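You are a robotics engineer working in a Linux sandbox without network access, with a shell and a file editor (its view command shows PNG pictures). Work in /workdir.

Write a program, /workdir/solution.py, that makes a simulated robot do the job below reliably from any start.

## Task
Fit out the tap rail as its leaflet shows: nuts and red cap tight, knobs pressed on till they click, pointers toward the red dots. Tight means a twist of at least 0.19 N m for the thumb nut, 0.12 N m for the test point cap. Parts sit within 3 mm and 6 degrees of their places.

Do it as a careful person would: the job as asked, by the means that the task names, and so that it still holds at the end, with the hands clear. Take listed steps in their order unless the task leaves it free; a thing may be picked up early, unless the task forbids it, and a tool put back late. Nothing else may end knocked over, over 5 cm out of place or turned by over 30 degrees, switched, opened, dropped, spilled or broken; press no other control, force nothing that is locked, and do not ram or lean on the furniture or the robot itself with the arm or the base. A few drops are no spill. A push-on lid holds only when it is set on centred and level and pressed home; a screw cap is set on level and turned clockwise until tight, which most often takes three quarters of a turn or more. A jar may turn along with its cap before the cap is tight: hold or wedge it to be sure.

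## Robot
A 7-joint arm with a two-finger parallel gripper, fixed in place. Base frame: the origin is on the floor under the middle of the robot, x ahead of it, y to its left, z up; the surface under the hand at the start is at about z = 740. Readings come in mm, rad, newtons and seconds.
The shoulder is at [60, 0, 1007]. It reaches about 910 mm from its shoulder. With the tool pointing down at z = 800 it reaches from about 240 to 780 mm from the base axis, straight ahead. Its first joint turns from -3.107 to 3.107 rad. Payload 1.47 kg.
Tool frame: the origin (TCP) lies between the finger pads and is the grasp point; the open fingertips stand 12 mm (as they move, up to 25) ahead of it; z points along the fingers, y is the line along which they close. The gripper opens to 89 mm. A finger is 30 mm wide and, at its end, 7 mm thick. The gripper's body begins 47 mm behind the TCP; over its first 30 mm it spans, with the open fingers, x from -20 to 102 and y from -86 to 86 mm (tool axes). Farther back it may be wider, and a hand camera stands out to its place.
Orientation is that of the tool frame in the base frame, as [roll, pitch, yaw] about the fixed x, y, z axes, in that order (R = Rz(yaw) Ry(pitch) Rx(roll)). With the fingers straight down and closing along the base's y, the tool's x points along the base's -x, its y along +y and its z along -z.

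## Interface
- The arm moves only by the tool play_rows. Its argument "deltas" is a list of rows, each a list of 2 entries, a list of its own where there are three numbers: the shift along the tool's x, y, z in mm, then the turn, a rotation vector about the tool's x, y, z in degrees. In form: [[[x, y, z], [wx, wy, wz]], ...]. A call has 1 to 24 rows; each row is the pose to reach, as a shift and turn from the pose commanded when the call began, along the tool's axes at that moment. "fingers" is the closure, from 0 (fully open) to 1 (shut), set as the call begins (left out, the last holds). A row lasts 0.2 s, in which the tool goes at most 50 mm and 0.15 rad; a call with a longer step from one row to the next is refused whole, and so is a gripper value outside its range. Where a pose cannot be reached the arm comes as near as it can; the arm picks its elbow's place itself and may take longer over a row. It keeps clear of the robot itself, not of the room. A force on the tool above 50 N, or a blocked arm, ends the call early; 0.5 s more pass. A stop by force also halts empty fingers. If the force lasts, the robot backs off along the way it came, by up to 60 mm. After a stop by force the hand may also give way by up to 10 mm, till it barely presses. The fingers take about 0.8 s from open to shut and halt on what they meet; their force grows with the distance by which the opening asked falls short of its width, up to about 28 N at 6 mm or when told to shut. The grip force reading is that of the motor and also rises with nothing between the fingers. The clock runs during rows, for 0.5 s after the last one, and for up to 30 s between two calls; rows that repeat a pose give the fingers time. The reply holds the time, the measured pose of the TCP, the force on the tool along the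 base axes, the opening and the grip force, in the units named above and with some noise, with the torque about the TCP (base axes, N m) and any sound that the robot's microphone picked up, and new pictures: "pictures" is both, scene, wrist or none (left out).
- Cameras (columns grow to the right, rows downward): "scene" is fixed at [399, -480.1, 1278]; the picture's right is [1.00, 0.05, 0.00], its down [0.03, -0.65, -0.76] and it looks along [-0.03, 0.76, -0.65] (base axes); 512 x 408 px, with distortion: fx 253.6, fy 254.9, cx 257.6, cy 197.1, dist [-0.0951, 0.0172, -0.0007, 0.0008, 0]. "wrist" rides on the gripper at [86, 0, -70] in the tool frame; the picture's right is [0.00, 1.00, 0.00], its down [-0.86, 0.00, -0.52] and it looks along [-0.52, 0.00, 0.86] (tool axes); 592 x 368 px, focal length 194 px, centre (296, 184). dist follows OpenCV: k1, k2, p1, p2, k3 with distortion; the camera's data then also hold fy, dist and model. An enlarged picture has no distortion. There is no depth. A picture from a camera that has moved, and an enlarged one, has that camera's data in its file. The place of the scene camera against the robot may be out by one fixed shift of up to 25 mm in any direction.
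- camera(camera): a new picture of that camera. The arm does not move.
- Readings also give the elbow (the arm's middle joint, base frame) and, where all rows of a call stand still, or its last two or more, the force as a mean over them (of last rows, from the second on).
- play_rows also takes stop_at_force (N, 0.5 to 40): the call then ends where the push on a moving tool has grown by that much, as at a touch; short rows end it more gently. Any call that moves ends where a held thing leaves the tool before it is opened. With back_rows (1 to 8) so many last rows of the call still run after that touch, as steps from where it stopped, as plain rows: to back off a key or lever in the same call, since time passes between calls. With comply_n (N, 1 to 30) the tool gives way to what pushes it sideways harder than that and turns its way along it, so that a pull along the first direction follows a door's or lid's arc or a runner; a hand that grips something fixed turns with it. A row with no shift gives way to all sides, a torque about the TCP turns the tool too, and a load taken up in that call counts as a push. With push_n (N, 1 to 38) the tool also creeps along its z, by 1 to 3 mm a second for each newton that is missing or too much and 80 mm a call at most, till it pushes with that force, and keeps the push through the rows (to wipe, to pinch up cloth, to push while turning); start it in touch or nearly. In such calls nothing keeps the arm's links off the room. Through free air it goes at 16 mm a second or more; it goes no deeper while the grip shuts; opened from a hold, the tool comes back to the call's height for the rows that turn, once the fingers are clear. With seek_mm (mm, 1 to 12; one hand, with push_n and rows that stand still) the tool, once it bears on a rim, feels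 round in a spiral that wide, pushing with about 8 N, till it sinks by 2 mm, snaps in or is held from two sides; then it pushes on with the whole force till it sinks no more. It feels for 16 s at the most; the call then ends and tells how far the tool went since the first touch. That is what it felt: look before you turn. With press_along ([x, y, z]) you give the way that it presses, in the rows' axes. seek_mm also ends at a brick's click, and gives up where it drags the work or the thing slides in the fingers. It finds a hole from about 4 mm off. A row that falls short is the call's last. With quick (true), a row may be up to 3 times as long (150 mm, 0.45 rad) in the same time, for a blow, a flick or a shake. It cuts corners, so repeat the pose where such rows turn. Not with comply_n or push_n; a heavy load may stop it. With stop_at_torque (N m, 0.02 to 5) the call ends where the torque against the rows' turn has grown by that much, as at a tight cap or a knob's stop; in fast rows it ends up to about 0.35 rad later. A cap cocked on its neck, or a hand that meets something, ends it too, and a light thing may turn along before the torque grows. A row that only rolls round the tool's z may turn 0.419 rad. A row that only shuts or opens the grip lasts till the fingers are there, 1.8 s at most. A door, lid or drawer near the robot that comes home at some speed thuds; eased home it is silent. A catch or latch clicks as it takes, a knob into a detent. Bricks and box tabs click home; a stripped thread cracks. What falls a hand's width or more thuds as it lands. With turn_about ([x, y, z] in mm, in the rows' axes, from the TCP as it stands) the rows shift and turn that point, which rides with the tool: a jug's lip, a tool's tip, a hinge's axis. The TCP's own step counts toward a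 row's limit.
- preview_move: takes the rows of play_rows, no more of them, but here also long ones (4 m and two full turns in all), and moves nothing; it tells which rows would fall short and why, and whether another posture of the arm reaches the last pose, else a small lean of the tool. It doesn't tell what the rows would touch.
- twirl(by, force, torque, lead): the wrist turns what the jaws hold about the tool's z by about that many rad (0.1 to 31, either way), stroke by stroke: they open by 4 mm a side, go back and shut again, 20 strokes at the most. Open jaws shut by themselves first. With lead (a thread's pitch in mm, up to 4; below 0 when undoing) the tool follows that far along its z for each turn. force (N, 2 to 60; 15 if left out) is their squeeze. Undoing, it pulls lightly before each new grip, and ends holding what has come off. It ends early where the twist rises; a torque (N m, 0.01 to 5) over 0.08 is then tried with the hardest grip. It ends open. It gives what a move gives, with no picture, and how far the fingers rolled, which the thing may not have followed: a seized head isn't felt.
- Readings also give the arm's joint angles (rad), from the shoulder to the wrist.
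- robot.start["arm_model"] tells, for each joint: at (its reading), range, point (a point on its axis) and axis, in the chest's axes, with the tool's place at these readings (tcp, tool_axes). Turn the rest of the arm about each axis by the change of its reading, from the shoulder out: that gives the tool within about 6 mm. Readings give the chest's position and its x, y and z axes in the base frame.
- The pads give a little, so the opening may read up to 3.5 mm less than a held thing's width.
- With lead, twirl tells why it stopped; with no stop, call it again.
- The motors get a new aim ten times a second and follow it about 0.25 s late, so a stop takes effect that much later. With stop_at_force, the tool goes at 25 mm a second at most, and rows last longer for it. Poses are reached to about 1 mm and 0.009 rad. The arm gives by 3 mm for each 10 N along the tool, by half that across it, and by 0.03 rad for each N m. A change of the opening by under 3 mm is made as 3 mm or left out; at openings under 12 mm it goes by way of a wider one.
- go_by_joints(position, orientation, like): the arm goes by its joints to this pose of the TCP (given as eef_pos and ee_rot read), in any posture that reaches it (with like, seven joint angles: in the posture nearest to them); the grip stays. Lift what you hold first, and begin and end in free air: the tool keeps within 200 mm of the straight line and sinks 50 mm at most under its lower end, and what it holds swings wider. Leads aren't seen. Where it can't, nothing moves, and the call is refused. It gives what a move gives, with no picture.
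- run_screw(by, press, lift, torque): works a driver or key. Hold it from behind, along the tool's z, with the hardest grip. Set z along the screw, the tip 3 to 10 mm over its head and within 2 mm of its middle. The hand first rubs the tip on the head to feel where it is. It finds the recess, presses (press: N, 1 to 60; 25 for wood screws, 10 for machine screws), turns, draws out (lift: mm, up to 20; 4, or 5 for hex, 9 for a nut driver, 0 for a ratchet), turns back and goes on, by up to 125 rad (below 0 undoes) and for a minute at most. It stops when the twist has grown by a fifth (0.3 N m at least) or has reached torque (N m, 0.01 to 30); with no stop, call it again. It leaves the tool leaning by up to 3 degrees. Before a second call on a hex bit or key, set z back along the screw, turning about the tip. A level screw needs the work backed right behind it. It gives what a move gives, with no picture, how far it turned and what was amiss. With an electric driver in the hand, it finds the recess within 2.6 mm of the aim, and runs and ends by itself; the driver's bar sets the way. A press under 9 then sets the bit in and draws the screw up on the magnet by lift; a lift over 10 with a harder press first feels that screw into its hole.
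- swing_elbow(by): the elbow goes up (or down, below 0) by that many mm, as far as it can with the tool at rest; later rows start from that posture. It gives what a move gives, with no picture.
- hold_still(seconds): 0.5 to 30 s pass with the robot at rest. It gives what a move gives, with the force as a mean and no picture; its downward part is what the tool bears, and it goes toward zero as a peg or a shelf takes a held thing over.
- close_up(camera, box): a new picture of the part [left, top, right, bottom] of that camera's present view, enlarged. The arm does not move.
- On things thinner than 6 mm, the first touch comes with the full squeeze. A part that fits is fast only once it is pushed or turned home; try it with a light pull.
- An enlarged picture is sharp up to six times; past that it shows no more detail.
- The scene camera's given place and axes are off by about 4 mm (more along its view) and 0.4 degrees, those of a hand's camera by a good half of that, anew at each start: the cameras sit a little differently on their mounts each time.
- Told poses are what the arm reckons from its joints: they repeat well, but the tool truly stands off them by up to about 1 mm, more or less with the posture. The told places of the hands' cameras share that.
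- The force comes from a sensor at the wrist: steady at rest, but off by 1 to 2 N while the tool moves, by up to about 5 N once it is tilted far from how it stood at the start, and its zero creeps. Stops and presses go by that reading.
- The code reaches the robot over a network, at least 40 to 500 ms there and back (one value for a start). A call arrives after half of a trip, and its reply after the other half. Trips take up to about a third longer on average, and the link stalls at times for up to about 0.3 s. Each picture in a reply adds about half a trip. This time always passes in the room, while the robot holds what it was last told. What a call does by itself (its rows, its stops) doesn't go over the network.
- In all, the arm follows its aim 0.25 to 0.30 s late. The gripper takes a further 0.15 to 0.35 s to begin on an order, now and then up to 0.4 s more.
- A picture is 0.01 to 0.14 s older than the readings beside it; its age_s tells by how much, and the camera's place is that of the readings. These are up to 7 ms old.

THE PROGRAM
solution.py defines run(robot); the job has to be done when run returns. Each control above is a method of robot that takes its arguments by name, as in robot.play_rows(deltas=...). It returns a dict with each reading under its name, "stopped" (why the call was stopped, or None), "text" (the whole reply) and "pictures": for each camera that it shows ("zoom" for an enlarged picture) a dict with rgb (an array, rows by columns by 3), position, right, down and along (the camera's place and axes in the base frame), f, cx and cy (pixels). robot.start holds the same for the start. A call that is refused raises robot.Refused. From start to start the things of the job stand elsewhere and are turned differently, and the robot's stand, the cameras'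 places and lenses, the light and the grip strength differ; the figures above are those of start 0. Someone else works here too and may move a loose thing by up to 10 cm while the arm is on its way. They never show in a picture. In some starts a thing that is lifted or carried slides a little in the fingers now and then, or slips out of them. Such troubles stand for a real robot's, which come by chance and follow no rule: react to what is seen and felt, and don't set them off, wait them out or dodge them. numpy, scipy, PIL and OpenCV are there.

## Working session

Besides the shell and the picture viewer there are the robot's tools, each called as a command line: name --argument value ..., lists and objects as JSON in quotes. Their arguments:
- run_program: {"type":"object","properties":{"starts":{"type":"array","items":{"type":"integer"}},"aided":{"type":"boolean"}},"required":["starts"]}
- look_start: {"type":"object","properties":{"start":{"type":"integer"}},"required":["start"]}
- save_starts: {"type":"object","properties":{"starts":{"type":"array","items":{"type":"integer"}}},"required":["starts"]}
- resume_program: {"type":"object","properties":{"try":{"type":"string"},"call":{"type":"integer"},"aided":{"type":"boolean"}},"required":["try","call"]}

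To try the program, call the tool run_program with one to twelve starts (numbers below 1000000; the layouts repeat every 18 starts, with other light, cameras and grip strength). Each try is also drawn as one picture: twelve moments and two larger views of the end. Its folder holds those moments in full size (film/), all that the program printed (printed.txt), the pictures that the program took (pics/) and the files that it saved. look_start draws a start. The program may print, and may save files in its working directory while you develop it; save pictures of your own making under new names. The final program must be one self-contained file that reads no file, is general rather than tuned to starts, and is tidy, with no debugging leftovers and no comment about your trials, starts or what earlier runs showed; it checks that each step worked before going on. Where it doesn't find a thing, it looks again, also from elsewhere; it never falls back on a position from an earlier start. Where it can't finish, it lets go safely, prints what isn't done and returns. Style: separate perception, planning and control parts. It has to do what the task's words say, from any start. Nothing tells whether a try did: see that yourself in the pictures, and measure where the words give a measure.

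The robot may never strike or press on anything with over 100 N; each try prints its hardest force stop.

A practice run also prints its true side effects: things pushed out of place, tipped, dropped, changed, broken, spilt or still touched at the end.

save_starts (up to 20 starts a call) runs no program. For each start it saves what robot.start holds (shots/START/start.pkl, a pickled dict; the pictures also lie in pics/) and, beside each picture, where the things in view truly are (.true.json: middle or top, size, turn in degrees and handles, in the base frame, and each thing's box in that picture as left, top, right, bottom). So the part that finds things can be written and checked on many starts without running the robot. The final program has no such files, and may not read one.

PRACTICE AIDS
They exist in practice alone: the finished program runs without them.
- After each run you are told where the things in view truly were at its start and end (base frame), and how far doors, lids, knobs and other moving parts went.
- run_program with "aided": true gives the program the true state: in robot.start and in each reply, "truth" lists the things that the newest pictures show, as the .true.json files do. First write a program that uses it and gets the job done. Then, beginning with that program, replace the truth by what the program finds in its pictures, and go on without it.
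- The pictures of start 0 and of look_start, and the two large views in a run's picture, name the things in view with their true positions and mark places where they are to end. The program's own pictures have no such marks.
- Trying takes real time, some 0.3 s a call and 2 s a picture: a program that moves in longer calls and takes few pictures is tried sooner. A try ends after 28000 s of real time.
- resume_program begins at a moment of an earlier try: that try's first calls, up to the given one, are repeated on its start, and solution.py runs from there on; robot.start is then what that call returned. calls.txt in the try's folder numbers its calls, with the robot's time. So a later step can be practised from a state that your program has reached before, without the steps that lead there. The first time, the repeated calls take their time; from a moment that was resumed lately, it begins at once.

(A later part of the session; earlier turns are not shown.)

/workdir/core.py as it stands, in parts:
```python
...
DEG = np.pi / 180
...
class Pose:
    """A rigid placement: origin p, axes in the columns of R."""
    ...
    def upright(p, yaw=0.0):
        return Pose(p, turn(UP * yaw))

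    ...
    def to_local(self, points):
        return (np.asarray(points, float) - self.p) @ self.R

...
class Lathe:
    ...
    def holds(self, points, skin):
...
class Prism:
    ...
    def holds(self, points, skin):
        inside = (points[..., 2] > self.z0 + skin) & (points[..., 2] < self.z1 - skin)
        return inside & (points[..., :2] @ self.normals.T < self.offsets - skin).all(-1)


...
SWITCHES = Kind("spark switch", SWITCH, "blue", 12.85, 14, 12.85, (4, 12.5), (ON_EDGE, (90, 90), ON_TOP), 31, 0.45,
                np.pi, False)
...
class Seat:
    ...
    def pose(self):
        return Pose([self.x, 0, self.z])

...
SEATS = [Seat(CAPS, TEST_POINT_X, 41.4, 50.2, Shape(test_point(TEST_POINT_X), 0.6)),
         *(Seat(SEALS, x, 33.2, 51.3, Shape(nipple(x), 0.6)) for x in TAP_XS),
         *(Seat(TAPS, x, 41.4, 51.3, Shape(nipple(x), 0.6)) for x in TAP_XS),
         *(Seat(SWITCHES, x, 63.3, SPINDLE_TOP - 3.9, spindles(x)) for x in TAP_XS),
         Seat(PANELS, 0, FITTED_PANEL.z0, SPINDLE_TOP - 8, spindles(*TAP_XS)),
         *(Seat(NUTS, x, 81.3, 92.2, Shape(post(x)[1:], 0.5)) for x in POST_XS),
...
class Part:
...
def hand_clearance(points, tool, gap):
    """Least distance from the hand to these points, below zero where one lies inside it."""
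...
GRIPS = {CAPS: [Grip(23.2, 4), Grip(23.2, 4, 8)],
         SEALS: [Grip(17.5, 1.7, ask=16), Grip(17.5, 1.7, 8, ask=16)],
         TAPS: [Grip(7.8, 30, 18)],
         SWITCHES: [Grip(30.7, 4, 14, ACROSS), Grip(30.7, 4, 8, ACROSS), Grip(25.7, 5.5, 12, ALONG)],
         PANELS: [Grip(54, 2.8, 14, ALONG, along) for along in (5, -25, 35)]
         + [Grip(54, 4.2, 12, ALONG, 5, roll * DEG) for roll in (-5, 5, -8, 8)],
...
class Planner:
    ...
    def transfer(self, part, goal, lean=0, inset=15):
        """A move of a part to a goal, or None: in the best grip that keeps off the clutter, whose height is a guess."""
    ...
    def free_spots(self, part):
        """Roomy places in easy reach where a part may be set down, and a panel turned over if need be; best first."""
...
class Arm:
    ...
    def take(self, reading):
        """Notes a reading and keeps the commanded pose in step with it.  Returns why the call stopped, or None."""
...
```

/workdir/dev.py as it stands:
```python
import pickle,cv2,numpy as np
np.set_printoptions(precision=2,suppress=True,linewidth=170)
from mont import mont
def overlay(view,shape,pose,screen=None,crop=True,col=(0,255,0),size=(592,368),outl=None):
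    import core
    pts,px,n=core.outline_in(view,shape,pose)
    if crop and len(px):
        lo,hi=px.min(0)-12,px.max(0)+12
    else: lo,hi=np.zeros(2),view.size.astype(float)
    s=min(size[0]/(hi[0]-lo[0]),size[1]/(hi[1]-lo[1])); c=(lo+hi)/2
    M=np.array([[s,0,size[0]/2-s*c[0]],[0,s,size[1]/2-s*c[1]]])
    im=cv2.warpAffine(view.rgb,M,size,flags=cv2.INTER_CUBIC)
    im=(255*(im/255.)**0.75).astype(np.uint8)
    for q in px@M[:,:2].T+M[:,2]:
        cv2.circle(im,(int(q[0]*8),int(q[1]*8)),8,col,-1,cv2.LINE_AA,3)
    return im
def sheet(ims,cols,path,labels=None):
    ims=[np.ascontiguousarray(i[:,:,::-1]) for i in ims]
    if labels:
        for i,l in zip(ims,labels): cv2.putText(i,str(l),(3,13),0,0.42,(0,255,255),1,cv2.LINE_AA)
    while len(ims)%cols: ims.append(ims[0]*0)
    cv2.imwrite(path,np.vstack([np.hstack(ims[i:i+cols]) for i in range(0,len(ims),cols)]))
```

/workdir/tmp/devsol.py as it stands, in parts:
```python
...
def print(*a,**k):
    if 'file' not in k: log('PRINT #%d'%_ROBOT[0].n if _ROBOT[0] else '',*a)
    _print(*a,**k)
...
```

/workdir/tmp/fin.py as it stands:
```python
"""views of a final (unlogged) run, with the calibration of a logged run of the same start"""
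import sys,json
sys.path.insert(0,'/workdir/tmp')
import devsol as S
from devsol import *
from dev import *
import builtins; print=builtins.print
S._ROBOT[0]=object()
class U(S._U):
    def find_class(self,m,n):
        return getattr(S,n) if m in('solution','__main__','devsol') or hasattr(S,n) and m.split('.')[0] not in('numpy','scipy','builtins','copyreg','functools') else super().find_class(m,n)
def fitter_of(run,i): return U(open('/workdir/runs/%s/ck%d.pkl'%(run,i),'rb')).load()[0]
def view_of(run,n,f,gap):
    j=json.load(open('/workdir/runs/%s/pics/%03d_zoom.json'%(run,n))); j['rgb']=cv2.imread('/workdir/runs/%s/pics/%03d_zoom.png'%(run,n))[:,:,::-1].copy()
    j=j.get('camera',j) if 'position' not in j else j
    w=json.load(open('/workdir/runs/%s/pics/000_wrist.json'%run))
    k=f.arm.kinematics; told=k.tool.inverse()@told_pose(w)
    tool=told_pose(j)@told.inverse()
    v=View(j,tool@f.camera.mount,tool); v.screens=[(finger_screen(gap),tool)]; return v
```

```bash
cd /workdir; cat src/26_parts.py
```

```text
# Redness and yellowness of each colour, counted from those of the bench's wood.
COLOURS = {"wood": (0, 0), "brass": (0.04, 0.5), "blue": (-0.55, -0.8), "green": (-0.62, 0.03),
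           "grey": (-0.21, -0.33), "red": (0.75, -0.27), "orange": (0.35, 0.12)}


def has_colour(rgb, colour, wood):
    _, red, yellow = tints(rgb)
    distances = [(red - wood[0] - r) ** 2 + (yellow - wood[1] - y) ** 2 for r, y in COLOURS.values()]
    return np.argmin(distances, 0) == list(COLOURS).index(colour)


def kernel_mean(image, inside):
    return cv2.filter2D(image.astype(np.float32), -1, (inside / inside.sum()).astype(np.float32),
                        borderType=cv2.BORDER_CONSTANT)


def peaks(score, spacing, least, most):
    """Cells of the highest local maxima."""
    top = cv2.dilate(score, np.ones((2 * spacing + 1,) * 2, np.uint8))
    cells = np.argwhere((score >= top) & (score > least))
    return sorted(map(tuple, cells), key=lambda cell: -score[cell])[:most]


@dataclass(eq=False)
class Part:
    kind: Kind
    pose: Pose
    score: float = 0.0
    examined: bool = False  # whether it was seen from all sides

    @property
    def stands(self):
        """Whether it is the right way up; a panel that is not level lies on something."""
        return self.pose.tilt < (0.1 if self.kind is PANELS else 20) * DEG

    @property
    def middle(self):
        return self.pose.to_world(self.kind.core)

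    @property
    def surface(self):
        return self.pose.to_world(self.kind.shape.surface)

    def distance(self, points):
        """How far points lie beside the part, as seen from above."""
        ends = [(-110, 0, 0), (120, 0, 0)] if self.kind is PANELS else [(0, 0, 0), (0, 0, self.kind.height)]
        first, last = self.pose.to_world(ends)[:, :2]
        way, offsets = unit(last - first), points[..., :2] - first
        along = np.clip(offsets @ way, 0, np.linalg.norm(last - first))
        return np.linalg.norm(offsets - along[..., None] * way, axis=-1) - self.kind.radius

    def overlaps(self, other):
        return min(self.distance(other.middle) - 0.7 * other.kind.radius,
                   other.distance(self.middle) - 0.7 * self.kind.radius) < 0


def at_rest(kind, axes, point):
    """The pose of a part with these axes that lies on the bench with its middle over a point."""
    lowest = (kind.shape.surface @ axes.T)[:, 2].min()
    return Pose(point - (axes @ kind.core) * [1, 1, 0] - lowest * UP, axes)


class PartFinder:
    """Finds loose parts that stand on the bench, round the rail with what is fitted to it."""

    def __init__(self, rail, assembly, wood):
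        self.rail, self.assembly, self.wood = rail, assembly, wood

    def in_sight(self, point, view, border=0.0):
        """Whether a point shows, at least border mm inside the picture."""
        sight = point + np.outer(np.arange(0, 200, 2.0), unit(view.camera.p - point))
        screens = view.screens + [(self.assembly, self.rail)]
        return (view.shows(view.project(point), border * view.f / np.linalg.norm(view.camera.p - point))
                and not any(shape.holds(place.to_local(sight), -2).any() for shape, place in screens))

    def over(self, shelf, points, margin=0.0):
        """Which points lie over a level face of the rail."""
        return shelf.holds(self.rail.to_local(points) * [1, 1, 0] + (shelf.z0 + 5) * UP, -margin)

    def off_board(self, points, margin=0.0):
        return ~self.over(BOARD, points, margin)

    def spots(self, kind, view, shelf=None):
        """Places on the bench, or on a face of the rail, where something of the kind's colour and size stands."""
        plan = Plan.under(view, self.rail.raised(shelf.z1 if shelf else 0), 1.5)
        rgb, covered = plan.picture(view, kind.face)
        n = int(kind.radius / plan.cell) + 2
        u, v = np.meshgrid(*[np.arange(-n, n + 1) * plan.cell] * 2)
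        likeness = has_colour(rgb, kind.colour, self.wood) * 1.0
        if kind in (NUTS, BEZELS):  # bright metal may mirror the bench
            likeness += 0.75 * has_colour(rgb, "wood", self.wood)
        share = kernel_mean(likeness * covered, np.hypot(u, v) < kind.radius)
        rim = abs(np.hypot(u, v) - kind.radius) < 0.6 * plan.cell
        way = np.round(np.arctan2(v, u) / np.pi * EdgeMap.BINS).astype(int) % EdgeMap.BINS
        maps = EdgeMap(rgb).by_direction(1)[:, 1:-1, 1:-1] * covered
        votes = np.mean([kernel_mean(maps[i], rim & (way == i)) for i in np.unique(way[rim])], 0)
        score = share * (votes if kind.colour == "grey" else 0.3 + votes)
        score *= self.over(shelf, plan.points) if shelf else self.off_board(plan.points)
        points = [plan.points[cell] for cell in peaks(score.astype(np.float32), n, 0.2, 14)]
        return [Pose(point, self.rail.R) for point in points
                if self.in_sight(point + kind.face * UP, view, 0.7 * kind.radius)][:8]

    def oddities(self, kind, view, parts):
        """Places where something small, and none of these parts, stands out from the bench: (score, point)."""
        plan = Plan.under(view, self.rail, 1.5)
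        rgb, covered = plan.picture(view, kind.radius)
        if kind.colour == "grey":
            around = cv2.medianBlur(rgb.astype(np.uint8), 51)
            odd = np.clip(abs(np.log((rgb + 4) / (around + 4.0))).max(2) / 0.15 - 0.7, 0, 1)
        else:
            odd = has_colour(rgb, kind.colour, self.wood)
        odd = odd * covered * self.off_board(plan.points, 2)
        for part in parts:
            if kind.colour in ("grey", part.kind.colour):
                shift = (part.middle - view.camera.p) * (part.middle[2] - self.rail.p[2] - kind.radius)
                odd = odd * (part.distance(plan.points + shift / (part.middle[2] - view.camera.p[2])) > 5)
        reach = np.hypot(*np.meshgrid(*[np.arange(-30, 31) * plan.cell] * 2))
        score = kernel_mean(odd, reach < kind.radius) - kernel_mean(odd, abs(reach - kind.radius - 17) < 7)
        return [(score[cell], plan.points[cell] - 0.4 * UP) for cell in peaks(score, 12, 0.15, 12)
                if self.in_sight(plan.points[cell] + kind.radius * UP, view, kind.radius)]

    def perches(self, kind, view, shelf, parts):
        """Places on a face of the rail where one more part of this kind may lie: (score, point)."""
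        taken = [self.rail.to_world(seat.pose.p) for seat in SEATS if seat.kind is kind] + [p.middle for p in parts]
        fits = [self.fit(kind, [view], spot) for spot in self.spots(kind, view, shelf)]
        return [(1.5 * fit.score, np.r_[fit.pose.p[:2], self.rail.p[2] + shelf.z1]) for fit in fits
                if fit.score > 0.7 * kind.sure and fit.distance(np.array(taken)).min() > 2]

    def suspects(self, kind, view, shelves, parts):
        """Places where a dropped part of this kind may have come to lie: (score, point)."""
        if kind is PANELS:
            unseen = [(0.75, self.rail.p), (0.5, view.on_level(view.size / 2, self.rail.p[2]))]
            return [(score, spot.p) for score, spot in self.panel_spots([view])] + unseen
        return sum((self.perches(kind, view, shelf, parts) for shelf in shelves), self.oddities(kind, view, parts))

    def examine(self, kind, views, point):
        """The part of this kind that lies at a point, whichever way up."""
        if kind is PANELS:
            return self.examine_panel(views, point)
        fits = []
        for tilt, roll in ((0, 0), *kind.rests):
            lying = turn([0, tilt * DEG, 0]) @ turn(UP * roll * DEG)
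            sectors = [[0]] if kind.turned and tilt % 180 == 0 else np.arange(0, 360, 8).reshape(5, -1)
            for yaws in sectors:
                poses = [at_rest(kind, turn(UP * yaw * DEG) @ lying, point) for yaw in yaws]
                for _, pose in search(views, kind.shape, poses, grid(*np.eye(3)[:2], 14, 1.4))[:1]:
                    tip = 0.15 * (tilt % 180 > 0)
                    _, pose = refine(views, kind.shape, pose, np.array([4, 4, 1 + 10 * tip, tip, tip, 0.2]), blur=6)
                    fits.append((*self.evidence(kind, views, pose), pose))
        _, score, pose = max(fits, key=lambda fit: fit[0], default=(0, 0.0, Pose(point)))
        if kind is KNOBS and pose.tilt < DEG:
            pose = read_pointer(views[0], pose)[1]
        return Part(kind, pose, score, True)

    @staticmethod
    def evidence(kind, views, pose):
        """How much of what the views show a part at this pose explains, and the share of its edges that show."""
        shares = [refine([view], kind.shape, pose, np.array([0.7, 0.7, 0.7, 0, 0, 0]))[0] for view in views]
        counts = np.array([len(outline_in(view, kind.shape, pose)[0]) for view in views])
        return (np.array(shares) - 0.3) @ counts, np.average(shares, weights=counts + 1e-6)

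    def panel_spots(self, views):
        """Places on the bench where a grey strip of the panel's size lies: (score, pose)."""
        plan = Plan(self.rail, (-700, 700), (-550, 400), 4.0)
        grey = np.zeros(plan.points.shape[:2], np.float32)
        for view in views:
            rgb, covered = plan.picture(view, PANELS.face)
            grey = np.maximum(grey, has_colour(rgb, "grey", self.wood) & covered)
        u, v = np.meshgrid(*[np.arange(-42, 43) * plan.cell] * 2)
        yaws, scores = np.arange(0, 180, 3) * DEG, []
        for yaw in yaws:
            along, across = abs(u * np.cos(yaw) + v * np.sin(yaw)), abs(v * np.cos(yaw) - u * np.sin(yaw))
            inside = (along < 135) & (across < 27)
            scores.append(kernel_mean(grey, inside) - kernel_mean(grey, (along < 155) & (across < 45) & ~inside))
        best = np.max(scores, 0) * self.off_board(plan.points)
        return [(best[cell], Pose.upright(plan.points[cell], self.rail.yaw + yaws[np.argmax(scores, 0)[cell]]))
                for cell in peaks(best.astype(np.float32), 15, 0.45, 2)]

    def pale_strip(self, views, point, half_width, height):
        """The middle and axes of the pale strip of the panel's length that all views show best near a point.

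        Many poses are tried at once, and the best are bred on with ever smaller changes.
        """
        masks = []
        for view in views:
            light = tints(view.smooth)[0]
            bench = np.median(light[has_colour(view.smooth, "wood", self.wood)])
            masks.append(np.float32(has_colour(view.smooth, "grey", self.wood) & (light > bench - 0.35)))
        inside = [(x, side * 0.74 * half_width, 0) for x in range(-128, 129, 32) for side in (-1, 1)]
        around = ([(x, side * (half_width + 9), 0) for x in range(-120, 121, 48) for side in (-1, 1)]
                  + [(x, side * 0.55 * half_width, 0) for x in (-144, 144) for side in (-1, 1)])
        weights = np.r_[np.full(len(inside), 1 / len(inside)), np.full(len(around), -1 / len(around))]
        random, spread = np.random.default_rng(0), np.array([100, 100, 30, 0.5, 0.15, 1.0])
        tries = np.r_[point[:2], self.rail.p[2] + height, 0, 0, self.rail.yaw] + spread * random.normal(size=(40000, 6))
        for share in np.geomspace(0.2, 0.01, 10):
            tries[:, 2] = self.rail.p[2] + abs(tries[:, 2] - self.rail.p[2])
            axes = Rotation.from_euler("xyz", tries[:, 3:]).as_matrix()
            points = tries[:, None, :3] + np.array(inside + around) @ np.swapaxes(axes, 1, 2)
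            scores = sum(sample(cv2.GaussianBlur(mask, (0, 0), 2 + 40 * share), view.project(points)) @ weights
                         for view, mask in zip(views, masks))
            best = np.argsort(-scores)[:300]
            found = Pose(tries[best[0], :3], axes[best[0]])
            tries = np.repeat(tries[best], 25, 0) + share * spread * random.normal(size=(7500, 6))
        return found

    def match_panel(self, views, strip, turns):
        """The panel's best fit to a strip that is given each of these turns.  Returns (score, pose)."""
        fits = []
        for rotvec in turns:
            pose = strip @ Pose(R=turn(rotvec)) @ Pose(-PANEL_MIDDLE)
            for blur in (8, 4):
                _, pose = refine(views, PANEL, pose, np.array([6, 6, 6, 0.15, 0.05, 0.05]), pose.R, blur=blur)
            weight, score = self.evidence(PANELS, views, pose)
            fits.append((weight + 300 * max(pose.R[2, 2], 0) * self.dots_show(views[0], pose), score, pose))
        return max(fits, key=lambda fit: fit[0])[1:]

    def panel_on_rim(self, views, point):
        """The best fit of a panel that stands on one of its rims.  Its score allows for the shade on its faces."""
        rim = self.pale_strip(views, point, 4, 54)
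        strip = Pose([*rim.p[:2], self.rail.p[2] + 27], turn(UP * rim.yaw) @ turn([np.pi / 2, 0, 0]))
        score, pose = self.match_panel(views, strip, HALF_TURNS)
        return 1.2 * score * self.off_board(strip.p), pose

    def examine_panel(self, views, point):
        """The panel near a point, whichever way up and on whatever it lies."""
        _, pose = self.match_panel(views, self.pale_strip(views, point, 27, 5), HALF_TURNS)
        score, pose = self.match_panel(views, pose @ Pose(PANEL_MIDDLE), np.outer([0, -20, 20], [DEG, 0, 0]))
        if score < PANELS.sure:
            score, pose = max((score, pose), self.panel_on_rim(views, point), key=lambda fit: fit[0])
        middle = pose.to_world(PANELS.core)
        if middle[2] < self.rail.p[2] + 8:
            flat = turn(UP * pose.yaw) @ turn([np.pi * (pose.tilt > 90 * DEG), 0, 0])
            pose = at_rest(PANELS, flat, np.r_[middle[:2], self.rail.p[2] - 0.4])
        return Part(PANELS, pose, score, True)

    def fit(self, kind, views, guess):
        """The part of this kind that fits best near a guess."""
        view = min(views, key=lambda v: np.linalg.norm(v.project(guess.p) / v.size - [0.5, 0.45]))
        reach, turns = {PANELS: (16, np.arange(-3, 3.1, 1.5)), TAPS: (8, np.arange(0, 360, 12)),
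                        SWITCHES: (5, np.arange(0, 180, 12))}.get(kind, (5, [0]))
        poses = [Pose.upright(guess.p, guess.yaw + t * DEG) for t in turns]
        results = search([view], kind.shape, poses, grid(*self.rail.R.T[:2], reach, reach / 8))
        if kind is TAPS:
            results.sort(key=lambda result: -result[0] - np.dot([0.4, 0.2], self.outlet_colour(view, result[1])))
        slack = np.array([4, 4, 0.7, 0, 0, 0 if kind.turned else 0.2])
        fits = [refine(views, kind.shape, pose, slack) for _, pose in results[:2]]
        score, pose = max(fits, key=lambda fit: fit[0], default=(0.0, guess))
        if kind is PANELS:
            return self.read_panel(views, view, pose)
        if kind is KNOBS:
            shows, pose = read_pointer(view, pose)
            score *= shows
        if kind is TAPS:
            score, pose = refine(views, TAP, self.read_outlet(view, pose), slack)
        return Part(kind, pose, score)

    def read_panel(self, views, view, rough):
        """Settles the panel's place along its length by its holes, and its heading by its red dots."""
        poses = [Pose.upright(rough.p, rough.yaw + flip) for flip in (0, np.pi)]
        fits = search([view], PANEL_FACE, poses, np.outer(np.arange(-90, 90.1, 1.0), rough.R[:, 0]))
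        if not fits:
            return Part(PANELS, rough)
        redness, _, pose = max((self.dots_show(view, pose), score, pose) for score, pose in fits)
        score, pose = refine(views, PANEL, pose, np.array([2, 2, 0.7, 0, 0, 0.05]))
        return Part(PANELS, pose, score * (redness > 0.25))

    @staticmethod
    def dots_show(view, pose):
        """How much redder the panel is at its dots than opposite them."""
        dots, blanks = pose.to_world(RED_DOTS), pose.to_world(RED_DOTS * [1, -1, 1])
        seen = view.shows(view.project(dots)) & view.shows(view.project(blanks))
        return (tints(view.colours(dots))[1] - tints(view.colours(blanks))[1])[seen].mean() if seen.any() else 0.0

    def outlet_colour(self, view, pose):
        """The shares of a tap's outlet that show as brass in the view, and that the tap itself hides."""
        points = np.array([(x, y, 20.0) for x in (-2, 2) for y in range(24, 40, 2)])
        hidden = TAP_BODY.hides(points, pose.to_local(view.camera.p), -2.0)
        return (has_colour(view.colours(pose.to_world(points)), "brass", self.wood) & ~hidden).mean(), hidden.mean()

    def read_outlet(self, view, pose):
        """A tap's pose, turned by quarters to where its outlet is.  Brass without the outlet's outline is not it."""
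        def support(quarters):
            turned = pose @ Pose.upright([0, 0, 0], quarters * np.pi / 2)
            brass, hidden = self.outlet_colour(view, turned)
            outline = refine([view], OUTLET, turned, np.array([0.7, 0.7, 0.7, 0, 0, 0.02]))[0]
            return 1.5 * brass * np.clip(4 * outline - 0.6, 0, 1) + 0.5 * hidden + 0.2 * (quarters == 0)

        return pose @ Pose.upright([0, 0, 0], max(range(4), key=support) * np.pi / 2)

    def stands_free(self, part, view):
        """Whether bare bench or mat shows round most of a part."""
        ring = np.array([heading(a) for a in np.arange(36) * 10 * DEG]) * (part.kind.radius + 7)
        rgb = view.colours(part.pose.p + ring + part.kind.face * UP)
        light = tints(rgb)[0]
        even = abs(light - np.median(light)) < 0.08
        return (has_colour(rgb, "wood", self.wood) | has_colour(rgb, "grey", self.wood) & even).mean() > 0.55

    def find(self, kinds, views):
        """The parts of these kinds that the views show, surest first."""
        found = []
        for kind in kinds:
            if kind is PANELS:
                found += [self.fit(kind, views, spot) for _, spot in self.panel_spots(views)]
                continue
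            for view in views:
                fits = [self.fit(kind, [view], spot) for spot in self.spots(kind, view)]
                found += [part for part in fits if self.stands_free(part, view)]
        parts = []
        for part in sorted(found, key=lambda part: -part.score - 0.25 * (part.kind is KNOBS)):
            if part.score > part.kind.sure and not any(map(part.overlaps, parts)):
                parts.append(part)
        return parts

    def update(self, parts, kinds, views):
        """A list of parts brought up to date with new views.  Those that have fallen over are kept as they are."""
        tipped = [part for part in parts if not part.stands]
        found = [new for new in self.find(kinds, views) if not any(map(new.overlaps, tipped))]
        for part in parts:
            if not part.stands or any(map(part.overlaps, found)):
                continue
            top = part.pose.p + part.kind.face * UP
            clear = [view for view in views if self.in_sight(top, view, part.kind.radius + 5)]
            if clear:
                part = self.fit(part.kind, clear[:1], part.pose)
            if part.score > 0.8 * part.kind.sure:
                found.append(part)
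        for new in found:
            new.examined = any(old.examined and np.linalg.norm(old.middle - new.middle) < 4 for old in parts)
        return found + tipped

    def clutter(self, views, parts):
        """Points on top of all that is neither bench, rail nor part, taken as higher the wider it is."""
        plan = Plan(self.rail, (-650, 600), (-500, 450), 5.0)
        bare = ~self.off_board(plan.points, 10)
        for view in views:
            rgb, covered = plan.picture(view)
            bare |= covered & has_colour(rgb, "wood", self.wood)
        for part in parts:
            bare |= part.distance(plan.points) < 5 + 0.6 * part.kind.face
        taken = cv2.morphologyEx((~bare).astype(np.uint8), cv2.MORPH_OPEN, np.ones((3, 3), np.uint8))
        depth = cv2.distanceTransform(taken, cv2.DIST_L2, 3) * plan.cell
        keep = (depth > 0) & (depth < 130)
        return plan.points[keep] + np.outer(15 + 2 * depth[keep], UP)


def read_pointer(view, pose):
    """Whether the pointer shows on a standing knob, and the knob's pose turned to match it."""
    angles = np.arange(0, 360, 3) * DEG
    rays = np.array([heading(a) for a in angles])[:, None] * np.arange(4, 14)[:, None]
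    light = np.sort(tints(view.colours(pose.p + KNOBS.height * UP + rays))[0], 1)[:, :7].mean(1)
    rough = Pose.upright(pose.p, angles[light.argmax()] - np.pi / 2)
    score, seen = refine([view], POINTER, rough, np.array([0.8, 0.8, 0, 0, 0, 0.15]), blur=5)
    return score > 0.45 and light.max() - np.median(light) > 0.35, Pose.upright(pose.p, seen.yaw)


def sight_held(view, kind, expected):
    """The pose of the part between the fingers.  Returns (score, pose)."""
    wide = kind is PANELS
    slack = np.array([1.5, 1.5, 1.5 if wide else 0.15, 0.02 * wide, 0.02 * wide, 0 if kind.turned else 0.03])
    score, pose = refine([view], kind.shape, expected, slack, expected.R, blur=8)
    if kind is KNOBS:
        shows, pose = read_pointer(view, pose)
        score *= shows
    return score, pose


def sight_pin(views, assembly, pin, rail):
    """The rail's pose as it shows close to a pin; each finer fit counts only where it is clear."""
    for shape, slack, blur, least in ((assembly, [2, 2, 1], 8, 0.3), (pin, [1, 1, 0.7], 5, 0.4)):
        score, seen = refine(views, shape, rail, np.r_[slack, 0, 0, 0], blur=blur)
        if score > least and np.linalg.norm((seen.p - rail.p)[:2]) < 1.3 * slack[0]:
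            rail = seen
    return rail


def sight_seated(view, seat, rail):
    """The pose of a part on its pin, in the rail's frame.  Returns (score, pose)."""
    kind = seat.kind
    results = search([view], kind.shape, [rail @ seat.pose], np.outer(np.arange(-4, seat.depth + 6, 0.4), UP))
    if not results:
        return 0.0, seat.pose
    score, pose = refine([view], kind.shape, results[0][1], np.array([0.2, 0.2, 2, 0, 0, 0 if kind.turned else 0.05]))
    if kind is KNOBS:
        shows, pose = read_pointer(view, pose)
        score *= shows
    return score, rail.inverse() @ pose


def sight_cocked(view, seat, rail):
    """The pose of a part that hangs askew on the tip of its pin, in the rail's frame.  Returns (score, pose)."""
    tip = rail @ seat.pose.raised(seat.depth - 2)
    poses = [Pose(tip.p, turn(heading(a * DEG) * tilt * DEG) @ tip.R) for a in range(0, 360, 45) for tilt in (14, 30)]
    results = search([view], seat.kind.shape, poses, grid(*view.camera.R.T[:2], 6, 0.6))
    fits = [refine([view], seat.kind.shape, pose, np.array([2, 2, 2, 0.2, 0.2, 0])) for _, pose in results[:3]]
    score, pose = max(fits, key=lambda fit: fit[0], default=(0.0, tip))
    return score, rail.inverse() @ pose
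```

```bash
cd /workdir; sed -n 665,760p runs/080_start101/calls.txt | cut -c1-220; cat tmp/pics.py; cat tmp/callof.py
```

```text
665 1205.5 s play_rows
666 1206.5 s go_by_joints
667 1207.3 s play_rows
668 1207.4 s close_up
669 1208.8 s go_by_joints
670 1209.6 s play_rows
671 1209.6 s close_up
672 1212.3 s go_by_joints
673 1213.1 s play_rows
674 1213.2 s close_up
675 1217.7 s go_by_joints
676 1218.5 s play_rows
677 1218.5 s close_up
678 1249.7 s play_rows
679 1251.0 s play_rows
680 1254.6 s play_rows
681 1255.6 s play_rows
682 1255.7 s close_up
683 1260.3 s play_rows
684 1261.4 s play_rows
685 1262.6 s play_rows
686 1262.7 s close_up
687 1267.5 s play_rows
688 1268.3 s play_rows
689 1268.3 s close_up
690 1270.1 s play_rows
691 1271.0 s play_rows
692 1272.2 s play_rows
693 1273.8 s play_rows
694 1278.4 s play_rows
695 1279.1 s play_rows
696 1279.2 s close_up
697 1280.6 s play_rows
698 1281.4 s play_rows
699 1281.4 s close_up
700 1284.0 s play_rows
701 1285.2 s play_rows
702 1287.4 s play_rows
703 1291.8 s play_rows
704 1293.3 s play_rows
705 1294.5 s play_rows
706 1295.3 s play_rows
707 1295.3 s close_up
708 1297.4 s play_rows
709 1298.4 s play_rows
710 1298.4 s close_up
711 1302.5 s play_rows
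712 1303.6 s play_rows
713 1304.8 s play_rows
714 1304.8 s close_up
715 1310.3 s play_rows
716 1312.9 s play_rows
717 1316.7 s play_rows
718 1318.1 s play_rows
719 1318.1 s close_up
720 1319.3 s play_rows
721 1321.5 s go_by_joints
722 1323.0 s play_rows
723 1323.1 s close_up
724 1326.4 s go_by_joints
725 1327.1 s play_rows
726 1327.2 s close_up
727 1332.2 s go_by_joints
728 1333.0 s play_rows
729 1333.0 s close_up
730 1360.9 s play_rows
731 1363.9 s go_by_joints
732 1365.1 s play_rows
733 1366.1 s play_rows
734 1366.1 s close_up
735 1367.5 s play_rows
736 1369.9 s go_by_joints
737 1371.5 s play_rows
738 1371.5 s close_up
739 1374.1 s go_by_joints
740 1375.6 s play_rows
741 1375.7 s close_up
742 1377.4 s go_by_joints
743 1378.2 s play_rows
744 1378.2 s close_up
745 1379.8 s go_by_joints
746 1380.5 s play_rows
747 1380.6 s close_up
748 1382.6 s go_by_joints
749 1383.4 s play_rows
750 1383.4 s close_up
751 1385.8 s go_by_joints
752 1387.3 s play_rows
753 1387.4 s close_up
754 1410.5 s go_by_joints
755 1411.3 s play_rows
756 1411.3 s close_up
757 1414.6 s go_by_joints
758 1415.4 s play_rows
759 1415.4 s close_up
760 1420.5 s go_by_joints
import cv2,glob,sys,numpy as np
# usage: pics.py COLS WIDTH run:n,n,lo-hi ...
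cols,W=int(sys.argv[1]),int(sys.argv[2]); ims=[]
for a in sys.argv[3:]:
    run,v=a.split(':')
    fs={int(f.split('/')[-1].split('_')[0]):f for f in glob.glob(f'/workdir/runs/{run}/pics/*zoom.png')}
    for t in v.split(','):
        lo,hi=(map(int,t.split('-')) if '-' in t else (int(t),int(t)))
        for n in sorted(fs):
            if lo<=n<=hi:
                i=cv2.resize(cv2.imread(fs[n]),(W,W*368//592),interpolation=cv2.INTER_AREA); cv2.putText(i,f'{run[-2:]}:{n}',(5,20),0,0.7,(0,255,255),2); ims.append(i)
while len(ims)%cols: ims.append(ims[0]*0)
cv2.imwrite('/workdir/tmp/a.png',np.vstack([np.hstack(ims[i:i+cols]) for i in range(0,len(ims),cols)]))
import glob,sys
run=sys.argv[1]
pics=sorted(int(f.split('/')[-1].split('_')[0]) for f in glob.glob(f'/workdir/runs/{run}/pics/*zoom.png'))
calls=[l.split() for l in open(f'/workdir/runs/{run}/calls.txt')]
cl=[int(c[0]) for c in calls if c[-1]=='close_up']
for n in sys.argv[2:]: print(n,'-> call',cl[pics.index(int(n))])
```

```bash
cd /workdir; for n in $(ls runs/080_start101/pics | grep zoom.png | cut -d_ -f1); do python3 tmp/callof.py 080_start101 $n; done | awk '$4>=640 && $4<=770' | tr '\n' ';'
```

```text
689 -> call 640;700 -> call 651;703 -> call 654;706 -> call 657;710 -> call 660;714 -> call 664;718 -> call 668;721 -> call 671;724 -> call 674;727 -> call 677;734 -> call 682;738 -> call 686;741 -> call 689;748 -> call 696;751 -> call 699;759 -> call 707;762 -> call 710;766 -> call 714;772 -> call 719;776 -> call 723;779 -> call 726;782 -> call 729;787 -> call 734;791 -> call 738;794 -> call 741;797 -> call 744;800 -> call 747;803 -> call 750;807 -> call 753;810 -> call 756;813 -> call 759;816 -> call 762;822 -> call 768;
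```

```bash
cd /workdir; ./py tmp/pics.py 4 400 080_start101:759-800
```

```text
(no output)
```

View /workdir/tmp/a.png

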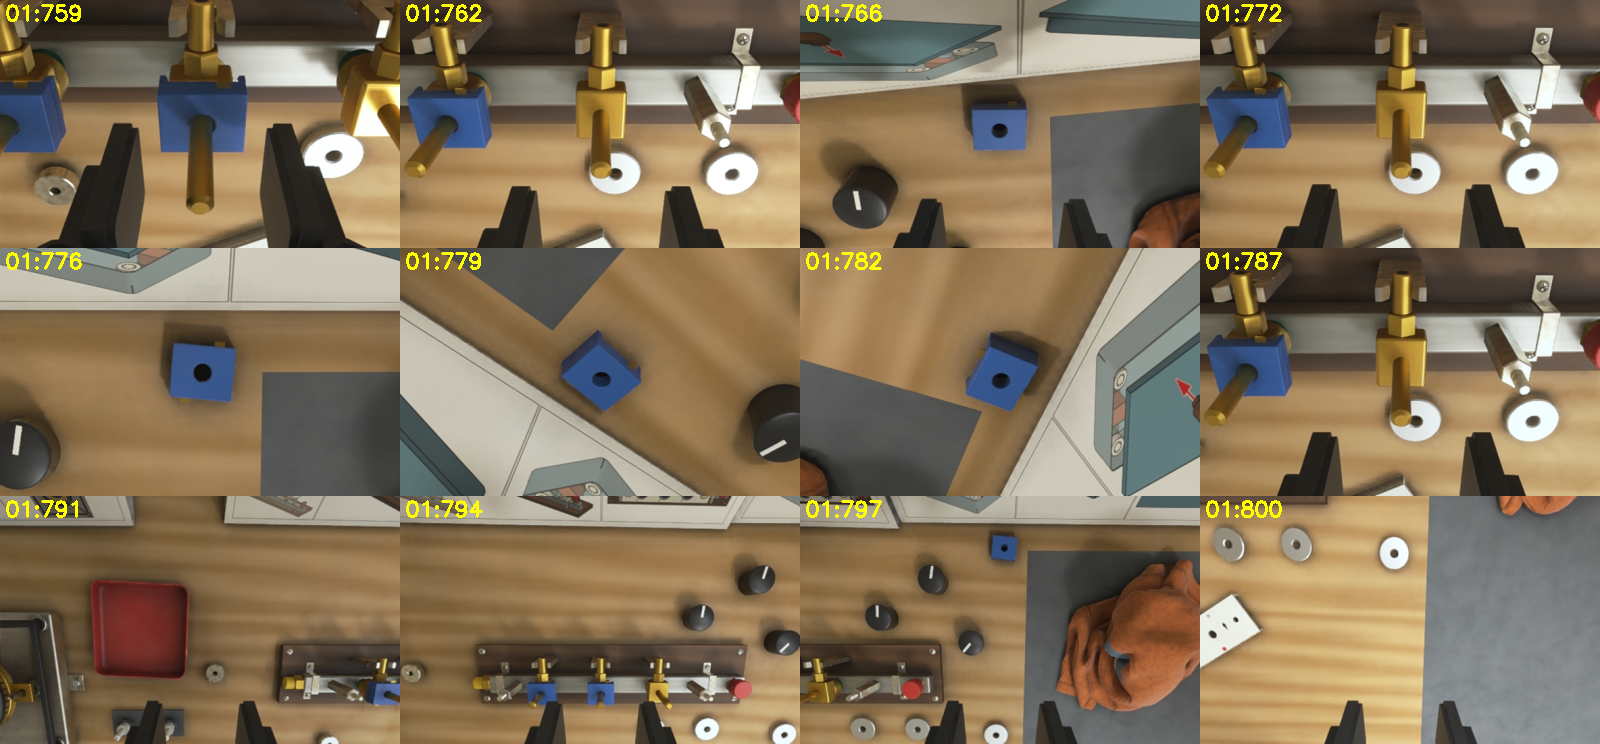

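```bash
cd /workdir; ./mkcore; cat core.py devrun.py > tmp/devsol.py; cat > tmp/t20.py <<'EOF'
from fin import *
import time
f=fitter_of('081_start101',9); b=f.bench; P=f.planner
print(b.rail.p, np.degrees(b.rail.yaw), [(p.kind.name,p.pose.p.round()) for p in b.parts])
b.parts=[p for p in b.parts if p.kind is not SWITCHES]
part=Part(SWITCHES,Pose.upright([768,-129,b.level],-95*DEG),0.8,True); b.parts.append(part)
goal=b.rail@SEATS[9].pose
print('local',b.rail.to_local(part.pose.p))
t=time.time()
m=P.transfer(part,goal)
def show(m):
    if m is None: return None
    return (m.grip.width,m.grip.room,round(m.grip.lean/DEG),m.grip.inset,'yaw',round(m.take.yaw/DEG),'clutter',round(hand_clearance(b.clutter,m.take,m.grip.width+m.grip.room),1))
print('direct',show(m),time.time()-t)
spots=P.free_spots(part)
for st in P.STANCES:
    for g in GRIPS[SWITCHES]:
        g=replace(g,lean=st[0]*DEG,inset=st[1])
        h=P.holds(g,part.pose,g.room,part)
        print(st,g.width,g.room,[(round(t.yaw/DEG),round(m,1),round(hand_clearance(b.clutter,t,g.width+g.room),1)) for m,t in h.values()])
c=b.rail.to_local(b.clutter); l=b.rail.to_local(part.pose.p)
near=c[(abs(c[:,0]-l[0])<6)]
print(near[np.argsort(near[:,1])][::4].round())
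EOF
./py tmp/t20.py
```

```text
[593.5  164.34 741.07] -90.01267470075106 [('knob', array([728., -38., 740.])), ('knob', array([648., -86., 740.])), ('bezel', array([ 506., -119.,  740.])), ('knob', array([682.,  33., 741.])), ('thumb nut', array([608., 432., 741.])), ('spark switch', array([697., 214., 739.])), ('thumb nut', array([493., 256., 741.])), ('bezel', array([516.,  84., 741.])), ('control panel', array([372., 194., 741.])), ('bezel', array([516.,   2., 741.]))]
local [293.3  174.56   0.  ]
direct None 0.13121604919433594
(0, 15) 30.7 14 []
(0, 15) 30.7 8 []
(0, 15) 25.7 12 []
(0, 6) 30.7 14 []
(0, 6) 30.7 8 []
(0, 6) 25.7 12 []
(0, 24) 30.7 14 [(-5, np.float64(4.0), np.float64(-14.7))]
(0, 24) 30.7 8 [(-5, np.float64(4.0), np.float64(-14.7))]
(0, 24) 25.7 12 []
(14, 7) 30.7 14 [(-5, np.float64(6.9), np.float64(-7.3))]
(14, 7) 30.7 8 [(-5, np.float64(6.9), np.float64(-7.3))]
(14, 7) 25.7 12 []
(22, 5) 30.7 14 [(-5, np.float64(9.3), np.float64(-1.1))]
(22, 5) 30.7 8 [(-5, np.float64(9.5), np.float64(-0.7))]
(22, 5) 25.7 12 []
(30, 3) 30.7 14 []
(30, 3) 30.7 8 []
(30, 3) 25.7 12 []
(38, 2) 30.7 14 []
(38, 2) 30.7 8 []
(38, 2) 25.7 12 []
(46, 1) 30.7 14 []
(46, 1) 30.7 8 []
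(46, 1) 25.7 12 []
[[ 295. -500.  254.]
 [ 290. -490.  235.]
 [ 290. -480.  216.]
 [ 290. -470.  196.]
 [ 290. -460.  177.]
 [ 295. -450.  158.]
 [ 295. -440.  139.]
 [ 290. -430.  120.]
 [ 290. -420.  101.]
 [ 290. -410.   82.]
 [ 290. -400.   63.]
 [ 290. -390.   44.]
 [ 290. -380.   25.]
 [ 290.  210.   34.]
 [ 295.  220.   53.]
 [ 295.  230.   72.]
 [ 295.  240.   91.]
 [ 295.  250.  110.]
 [ 290.  260.  130.]
 [ 290.  270.  149.]
 [ 295.  280.  168.]
 [ 290.  290.  187.]
 [ 290.  300.  206.]
 [ 290.  310.  225.]
 [ 290.  320.  244.]
 [ 295.  330.  263.]]
```

```bash
cd /workdir; cat runs/080_start103/printed.txt; ls tmp/*.py | tr '\n' ' '; for n in $(ls runs/080_start103/pics | grep zoom.png | cut -d_ -f1); do python3 tmp/callof.py 080_start103 $((10#$n)); done | awk '$1<=400' | tr '\n' ';'
```

```text
seal at x = 70 on the rail: it is not in its place
seal at x = 70 on the rail: it is not in its place
tap at x = 0 on the rail: it is not in its place
tap at x = 0 on the rail: it is not in its place
tap at x = 0 on the rail: it is not in its place
tap at x = 0 on the rail: it is not in its place
tap at x = 0 on the rail: it is not in its place
The tap rail is fitted out.
tmp/ba.py tmp/c.py tmp/c2.py tmp/c3.py tmp/callof.py tmp/d.py tmp/d2.py tmp/devrun_v1.py tmp/devsol.py tmp/dims.py tmp/dims2.py tmp/e.py tmp/e1.py tmp/e2.py tmp/e3.py tmp/ed.py tmp/exp_case.py tmp/exp_drop.py tmp/exp_plain.py tmp/exp_slip.py tmp/fin.py tmp/final_v6.py tmp/final_v7.py tmp/g.py tmp/hidden.py tmp/m.py tmp/mk_taps.py tmp/pc.py tmp/pics.py tmp/plan.py tmp/pv.py tmp/rails.py tmp/rg.py tmp/show.py tmp/solution_v2.py tmp/surv.py tmp/t.py tmp/t1.py tmp/t10.py tmp/t11.py tmp/t12.py tmp/t13.py tmp/t14.py tmp/t15.py tmp/t16.py tmp/t2.py tmp/t20.py tmp/t3.py tmp/t4.py tmp/t5.py tmp/t6.py tmp/t7.py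 tmp/t8.py tmp/t9.py tmp/tri.py 4 -> call 3;8 -> call 6;11 -> call 9;15 -> call 12;18 -> call 15;22 -> call 18;26 -> call 21;29 -> call 24;33 -> call 27;36 -> call 30;41 -> call 34;45 -> call 37;49 -> call 40;52 -> call 43;56 -> call 46;60 -> call 49;66 -> call 54;70 -> call 57;78 -> call 64;82 -> call 67;113 -> call 94;119 -> call 99;122 -> call 102;130 -> call 109;133 -> call 112;162 -> call 138;166 -> call 142;170 -> call 145;177 -> call 152;180 -> call 155;217 -> call 189;222 -> call 193;225 -> call 196;233 -> call 203;236 -> call 206;270 -> call 238;274 -> call 242;301 -> call 267;305 -> call 271;322 -> call 287;326 -> call 291;329 -> call 294;339 -> call 303;342 -> call 306;350 -> call 314;355 -> call 318;358 -> call 321;365 -> call 328;368 -> call 331;377 -> call 339;381 -> call 343;386 -> call 348;393 -> call 355;396 -> call 358;
```

```bash
cd /workdir; ./py tmp/pics.py 6 300 080_start103:110-345
```

```text
(no output)
```

View /workdir/tmp/a.png

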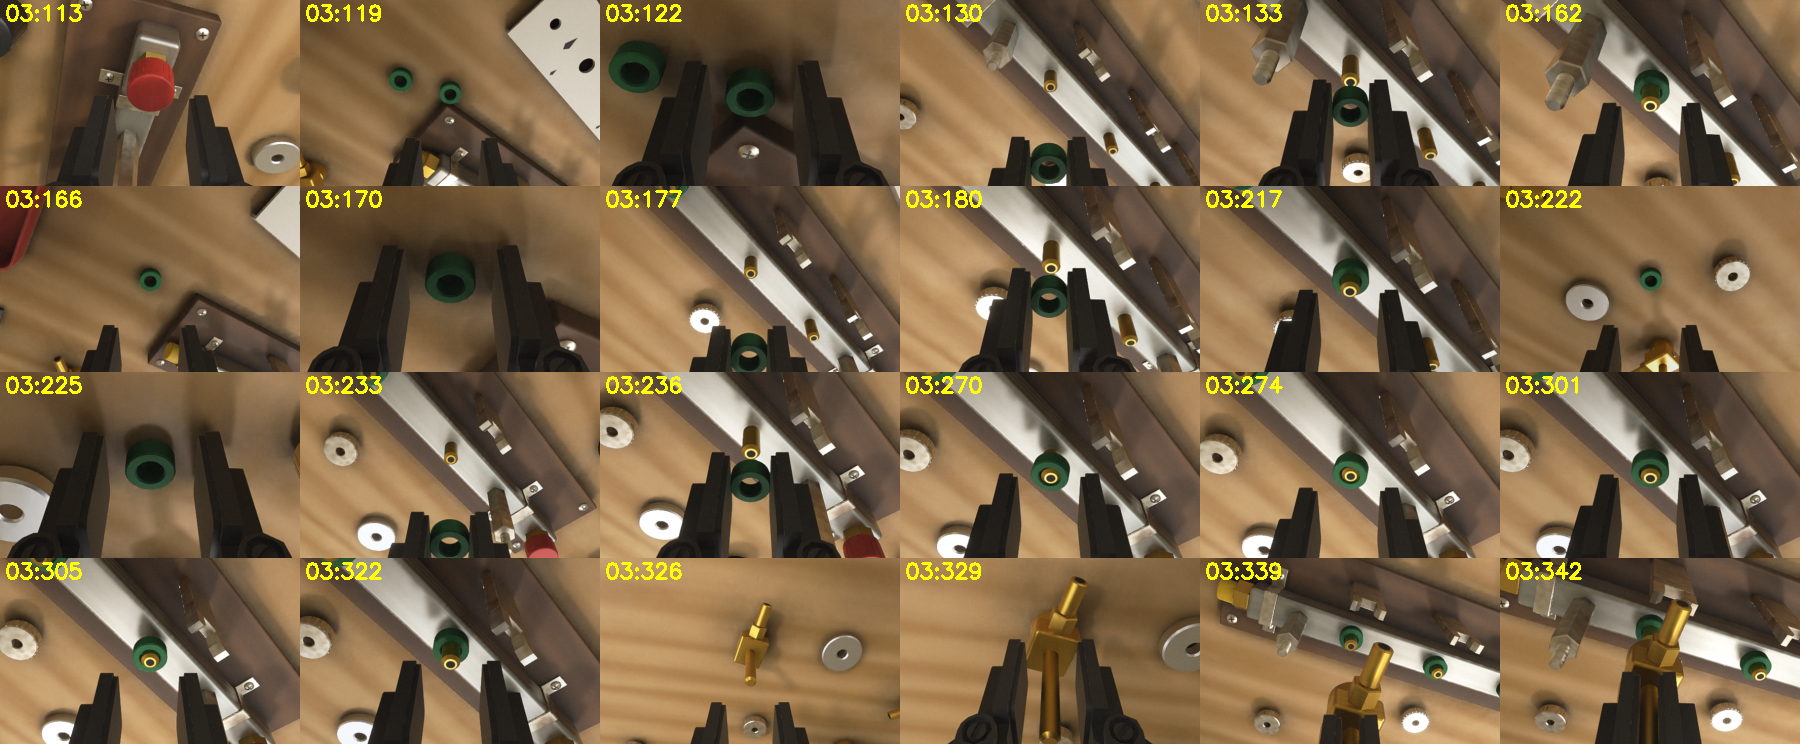

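```bash
cd /workdir; grep -n "SEAT" runs/081_start103/log.txt | head -8; awk '/SEAT 2/,/SEAT 3/' runs/081_start103/log.txt | cut -c1-200 | tail -45
```

```text
4:SEAT 0 red cap at x = 178 on the rail call 49 t 70.1 real 113 j [ 0.93 -0.01  0.1   2.05 -0.33  0.96  1.2 ]
15:SEAT 1 seal at x = -70 on the rail call 88 t 225.6 real 240 j [ 0.15  0.39 -0.3   1.94  0.15  0.83  0.94]
26:SEAT 2 seal at x = 0 on the rail call 130 t 293.7 real 305 j [ 0.31  0.47  0.02  1.82 -0.01  0.85 -0.53]
37:SEAT 3 seal at x = 70 on the rail call 171 t 357.6 real 371 j [ 0.22  0.42 -0.    1.9  -0.01  0.83 -0.65]
48:SEAT 4 tap at x = -70 on the rail call 213 t 425.4 real 433 j [ 0.11  0.39 -0.03  1.94  0.01  0.82 -0.79]
57:SEAT 5 tap at x = 0 on the rail call 239 t 467.7 real 469 j [ 0.35  0.43 -0.02  1.79  0.01  0.93 -0.02]
66:SEAT 6 tap at x = 70 on the rail call 264 t 511.2 real 510 j [ 0.27  0.37 -0.06  1.87  0.02  0.91 -0.16]
77:SEAT 7 spark switch at x = -70 on the rail call 296 t 571.6 real 559 j [ 0.68  0.41 -0.66  1.92  0.31  0.92 -0.13]
SEAT 2 seal at x = 0 on the rail call 130 t 293.7 real 305 j [ 0.31  0.47  0.02  1.82 -0.01  0.85 -0.53]
   next_move Move seal direct tilt 0 -> 0 grip 18+14 lean 0 -> 0 clear 3.22 60.0
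   look_at seal [653.34 293.95] -> 0.78 [ 0.34 -0.41 -0.14] 0.0
   grasp gap 16.5 1.5 [-0.36  0.   27.06] foot z -0.56
   sight_held 0.4 [0.84 0.4  0.01] 0.0 | free 0.67 [-2.31  0.47  4.41] [-1.01  2.68  0.  ]
   sight_pin [-0.22 -0.59 -0.98]
   feel met at [-0.39  0.05  4.58] [ 1.22  0.19 -1.01] [-0.07  0.    0.  ]
   insert [ 0.06 -0.48 16.68]
   feel met at [-0.05 -0.14 19.51] [ 0.93 -0.   -0.19] [-0.02  0.12  0.  ]
   press 26 over floor 2.21 left [-0.17  0.7   1.21]
   sight_seated 0.7 [ 0.13  0.27 -0.94] 0.0
SEAT 3 seal at x = 70 on the rail call 171 t 357.6 real 371 j [ 0.22  0.42 -0.    1.9  -0.01  0.83 -0.65]
```

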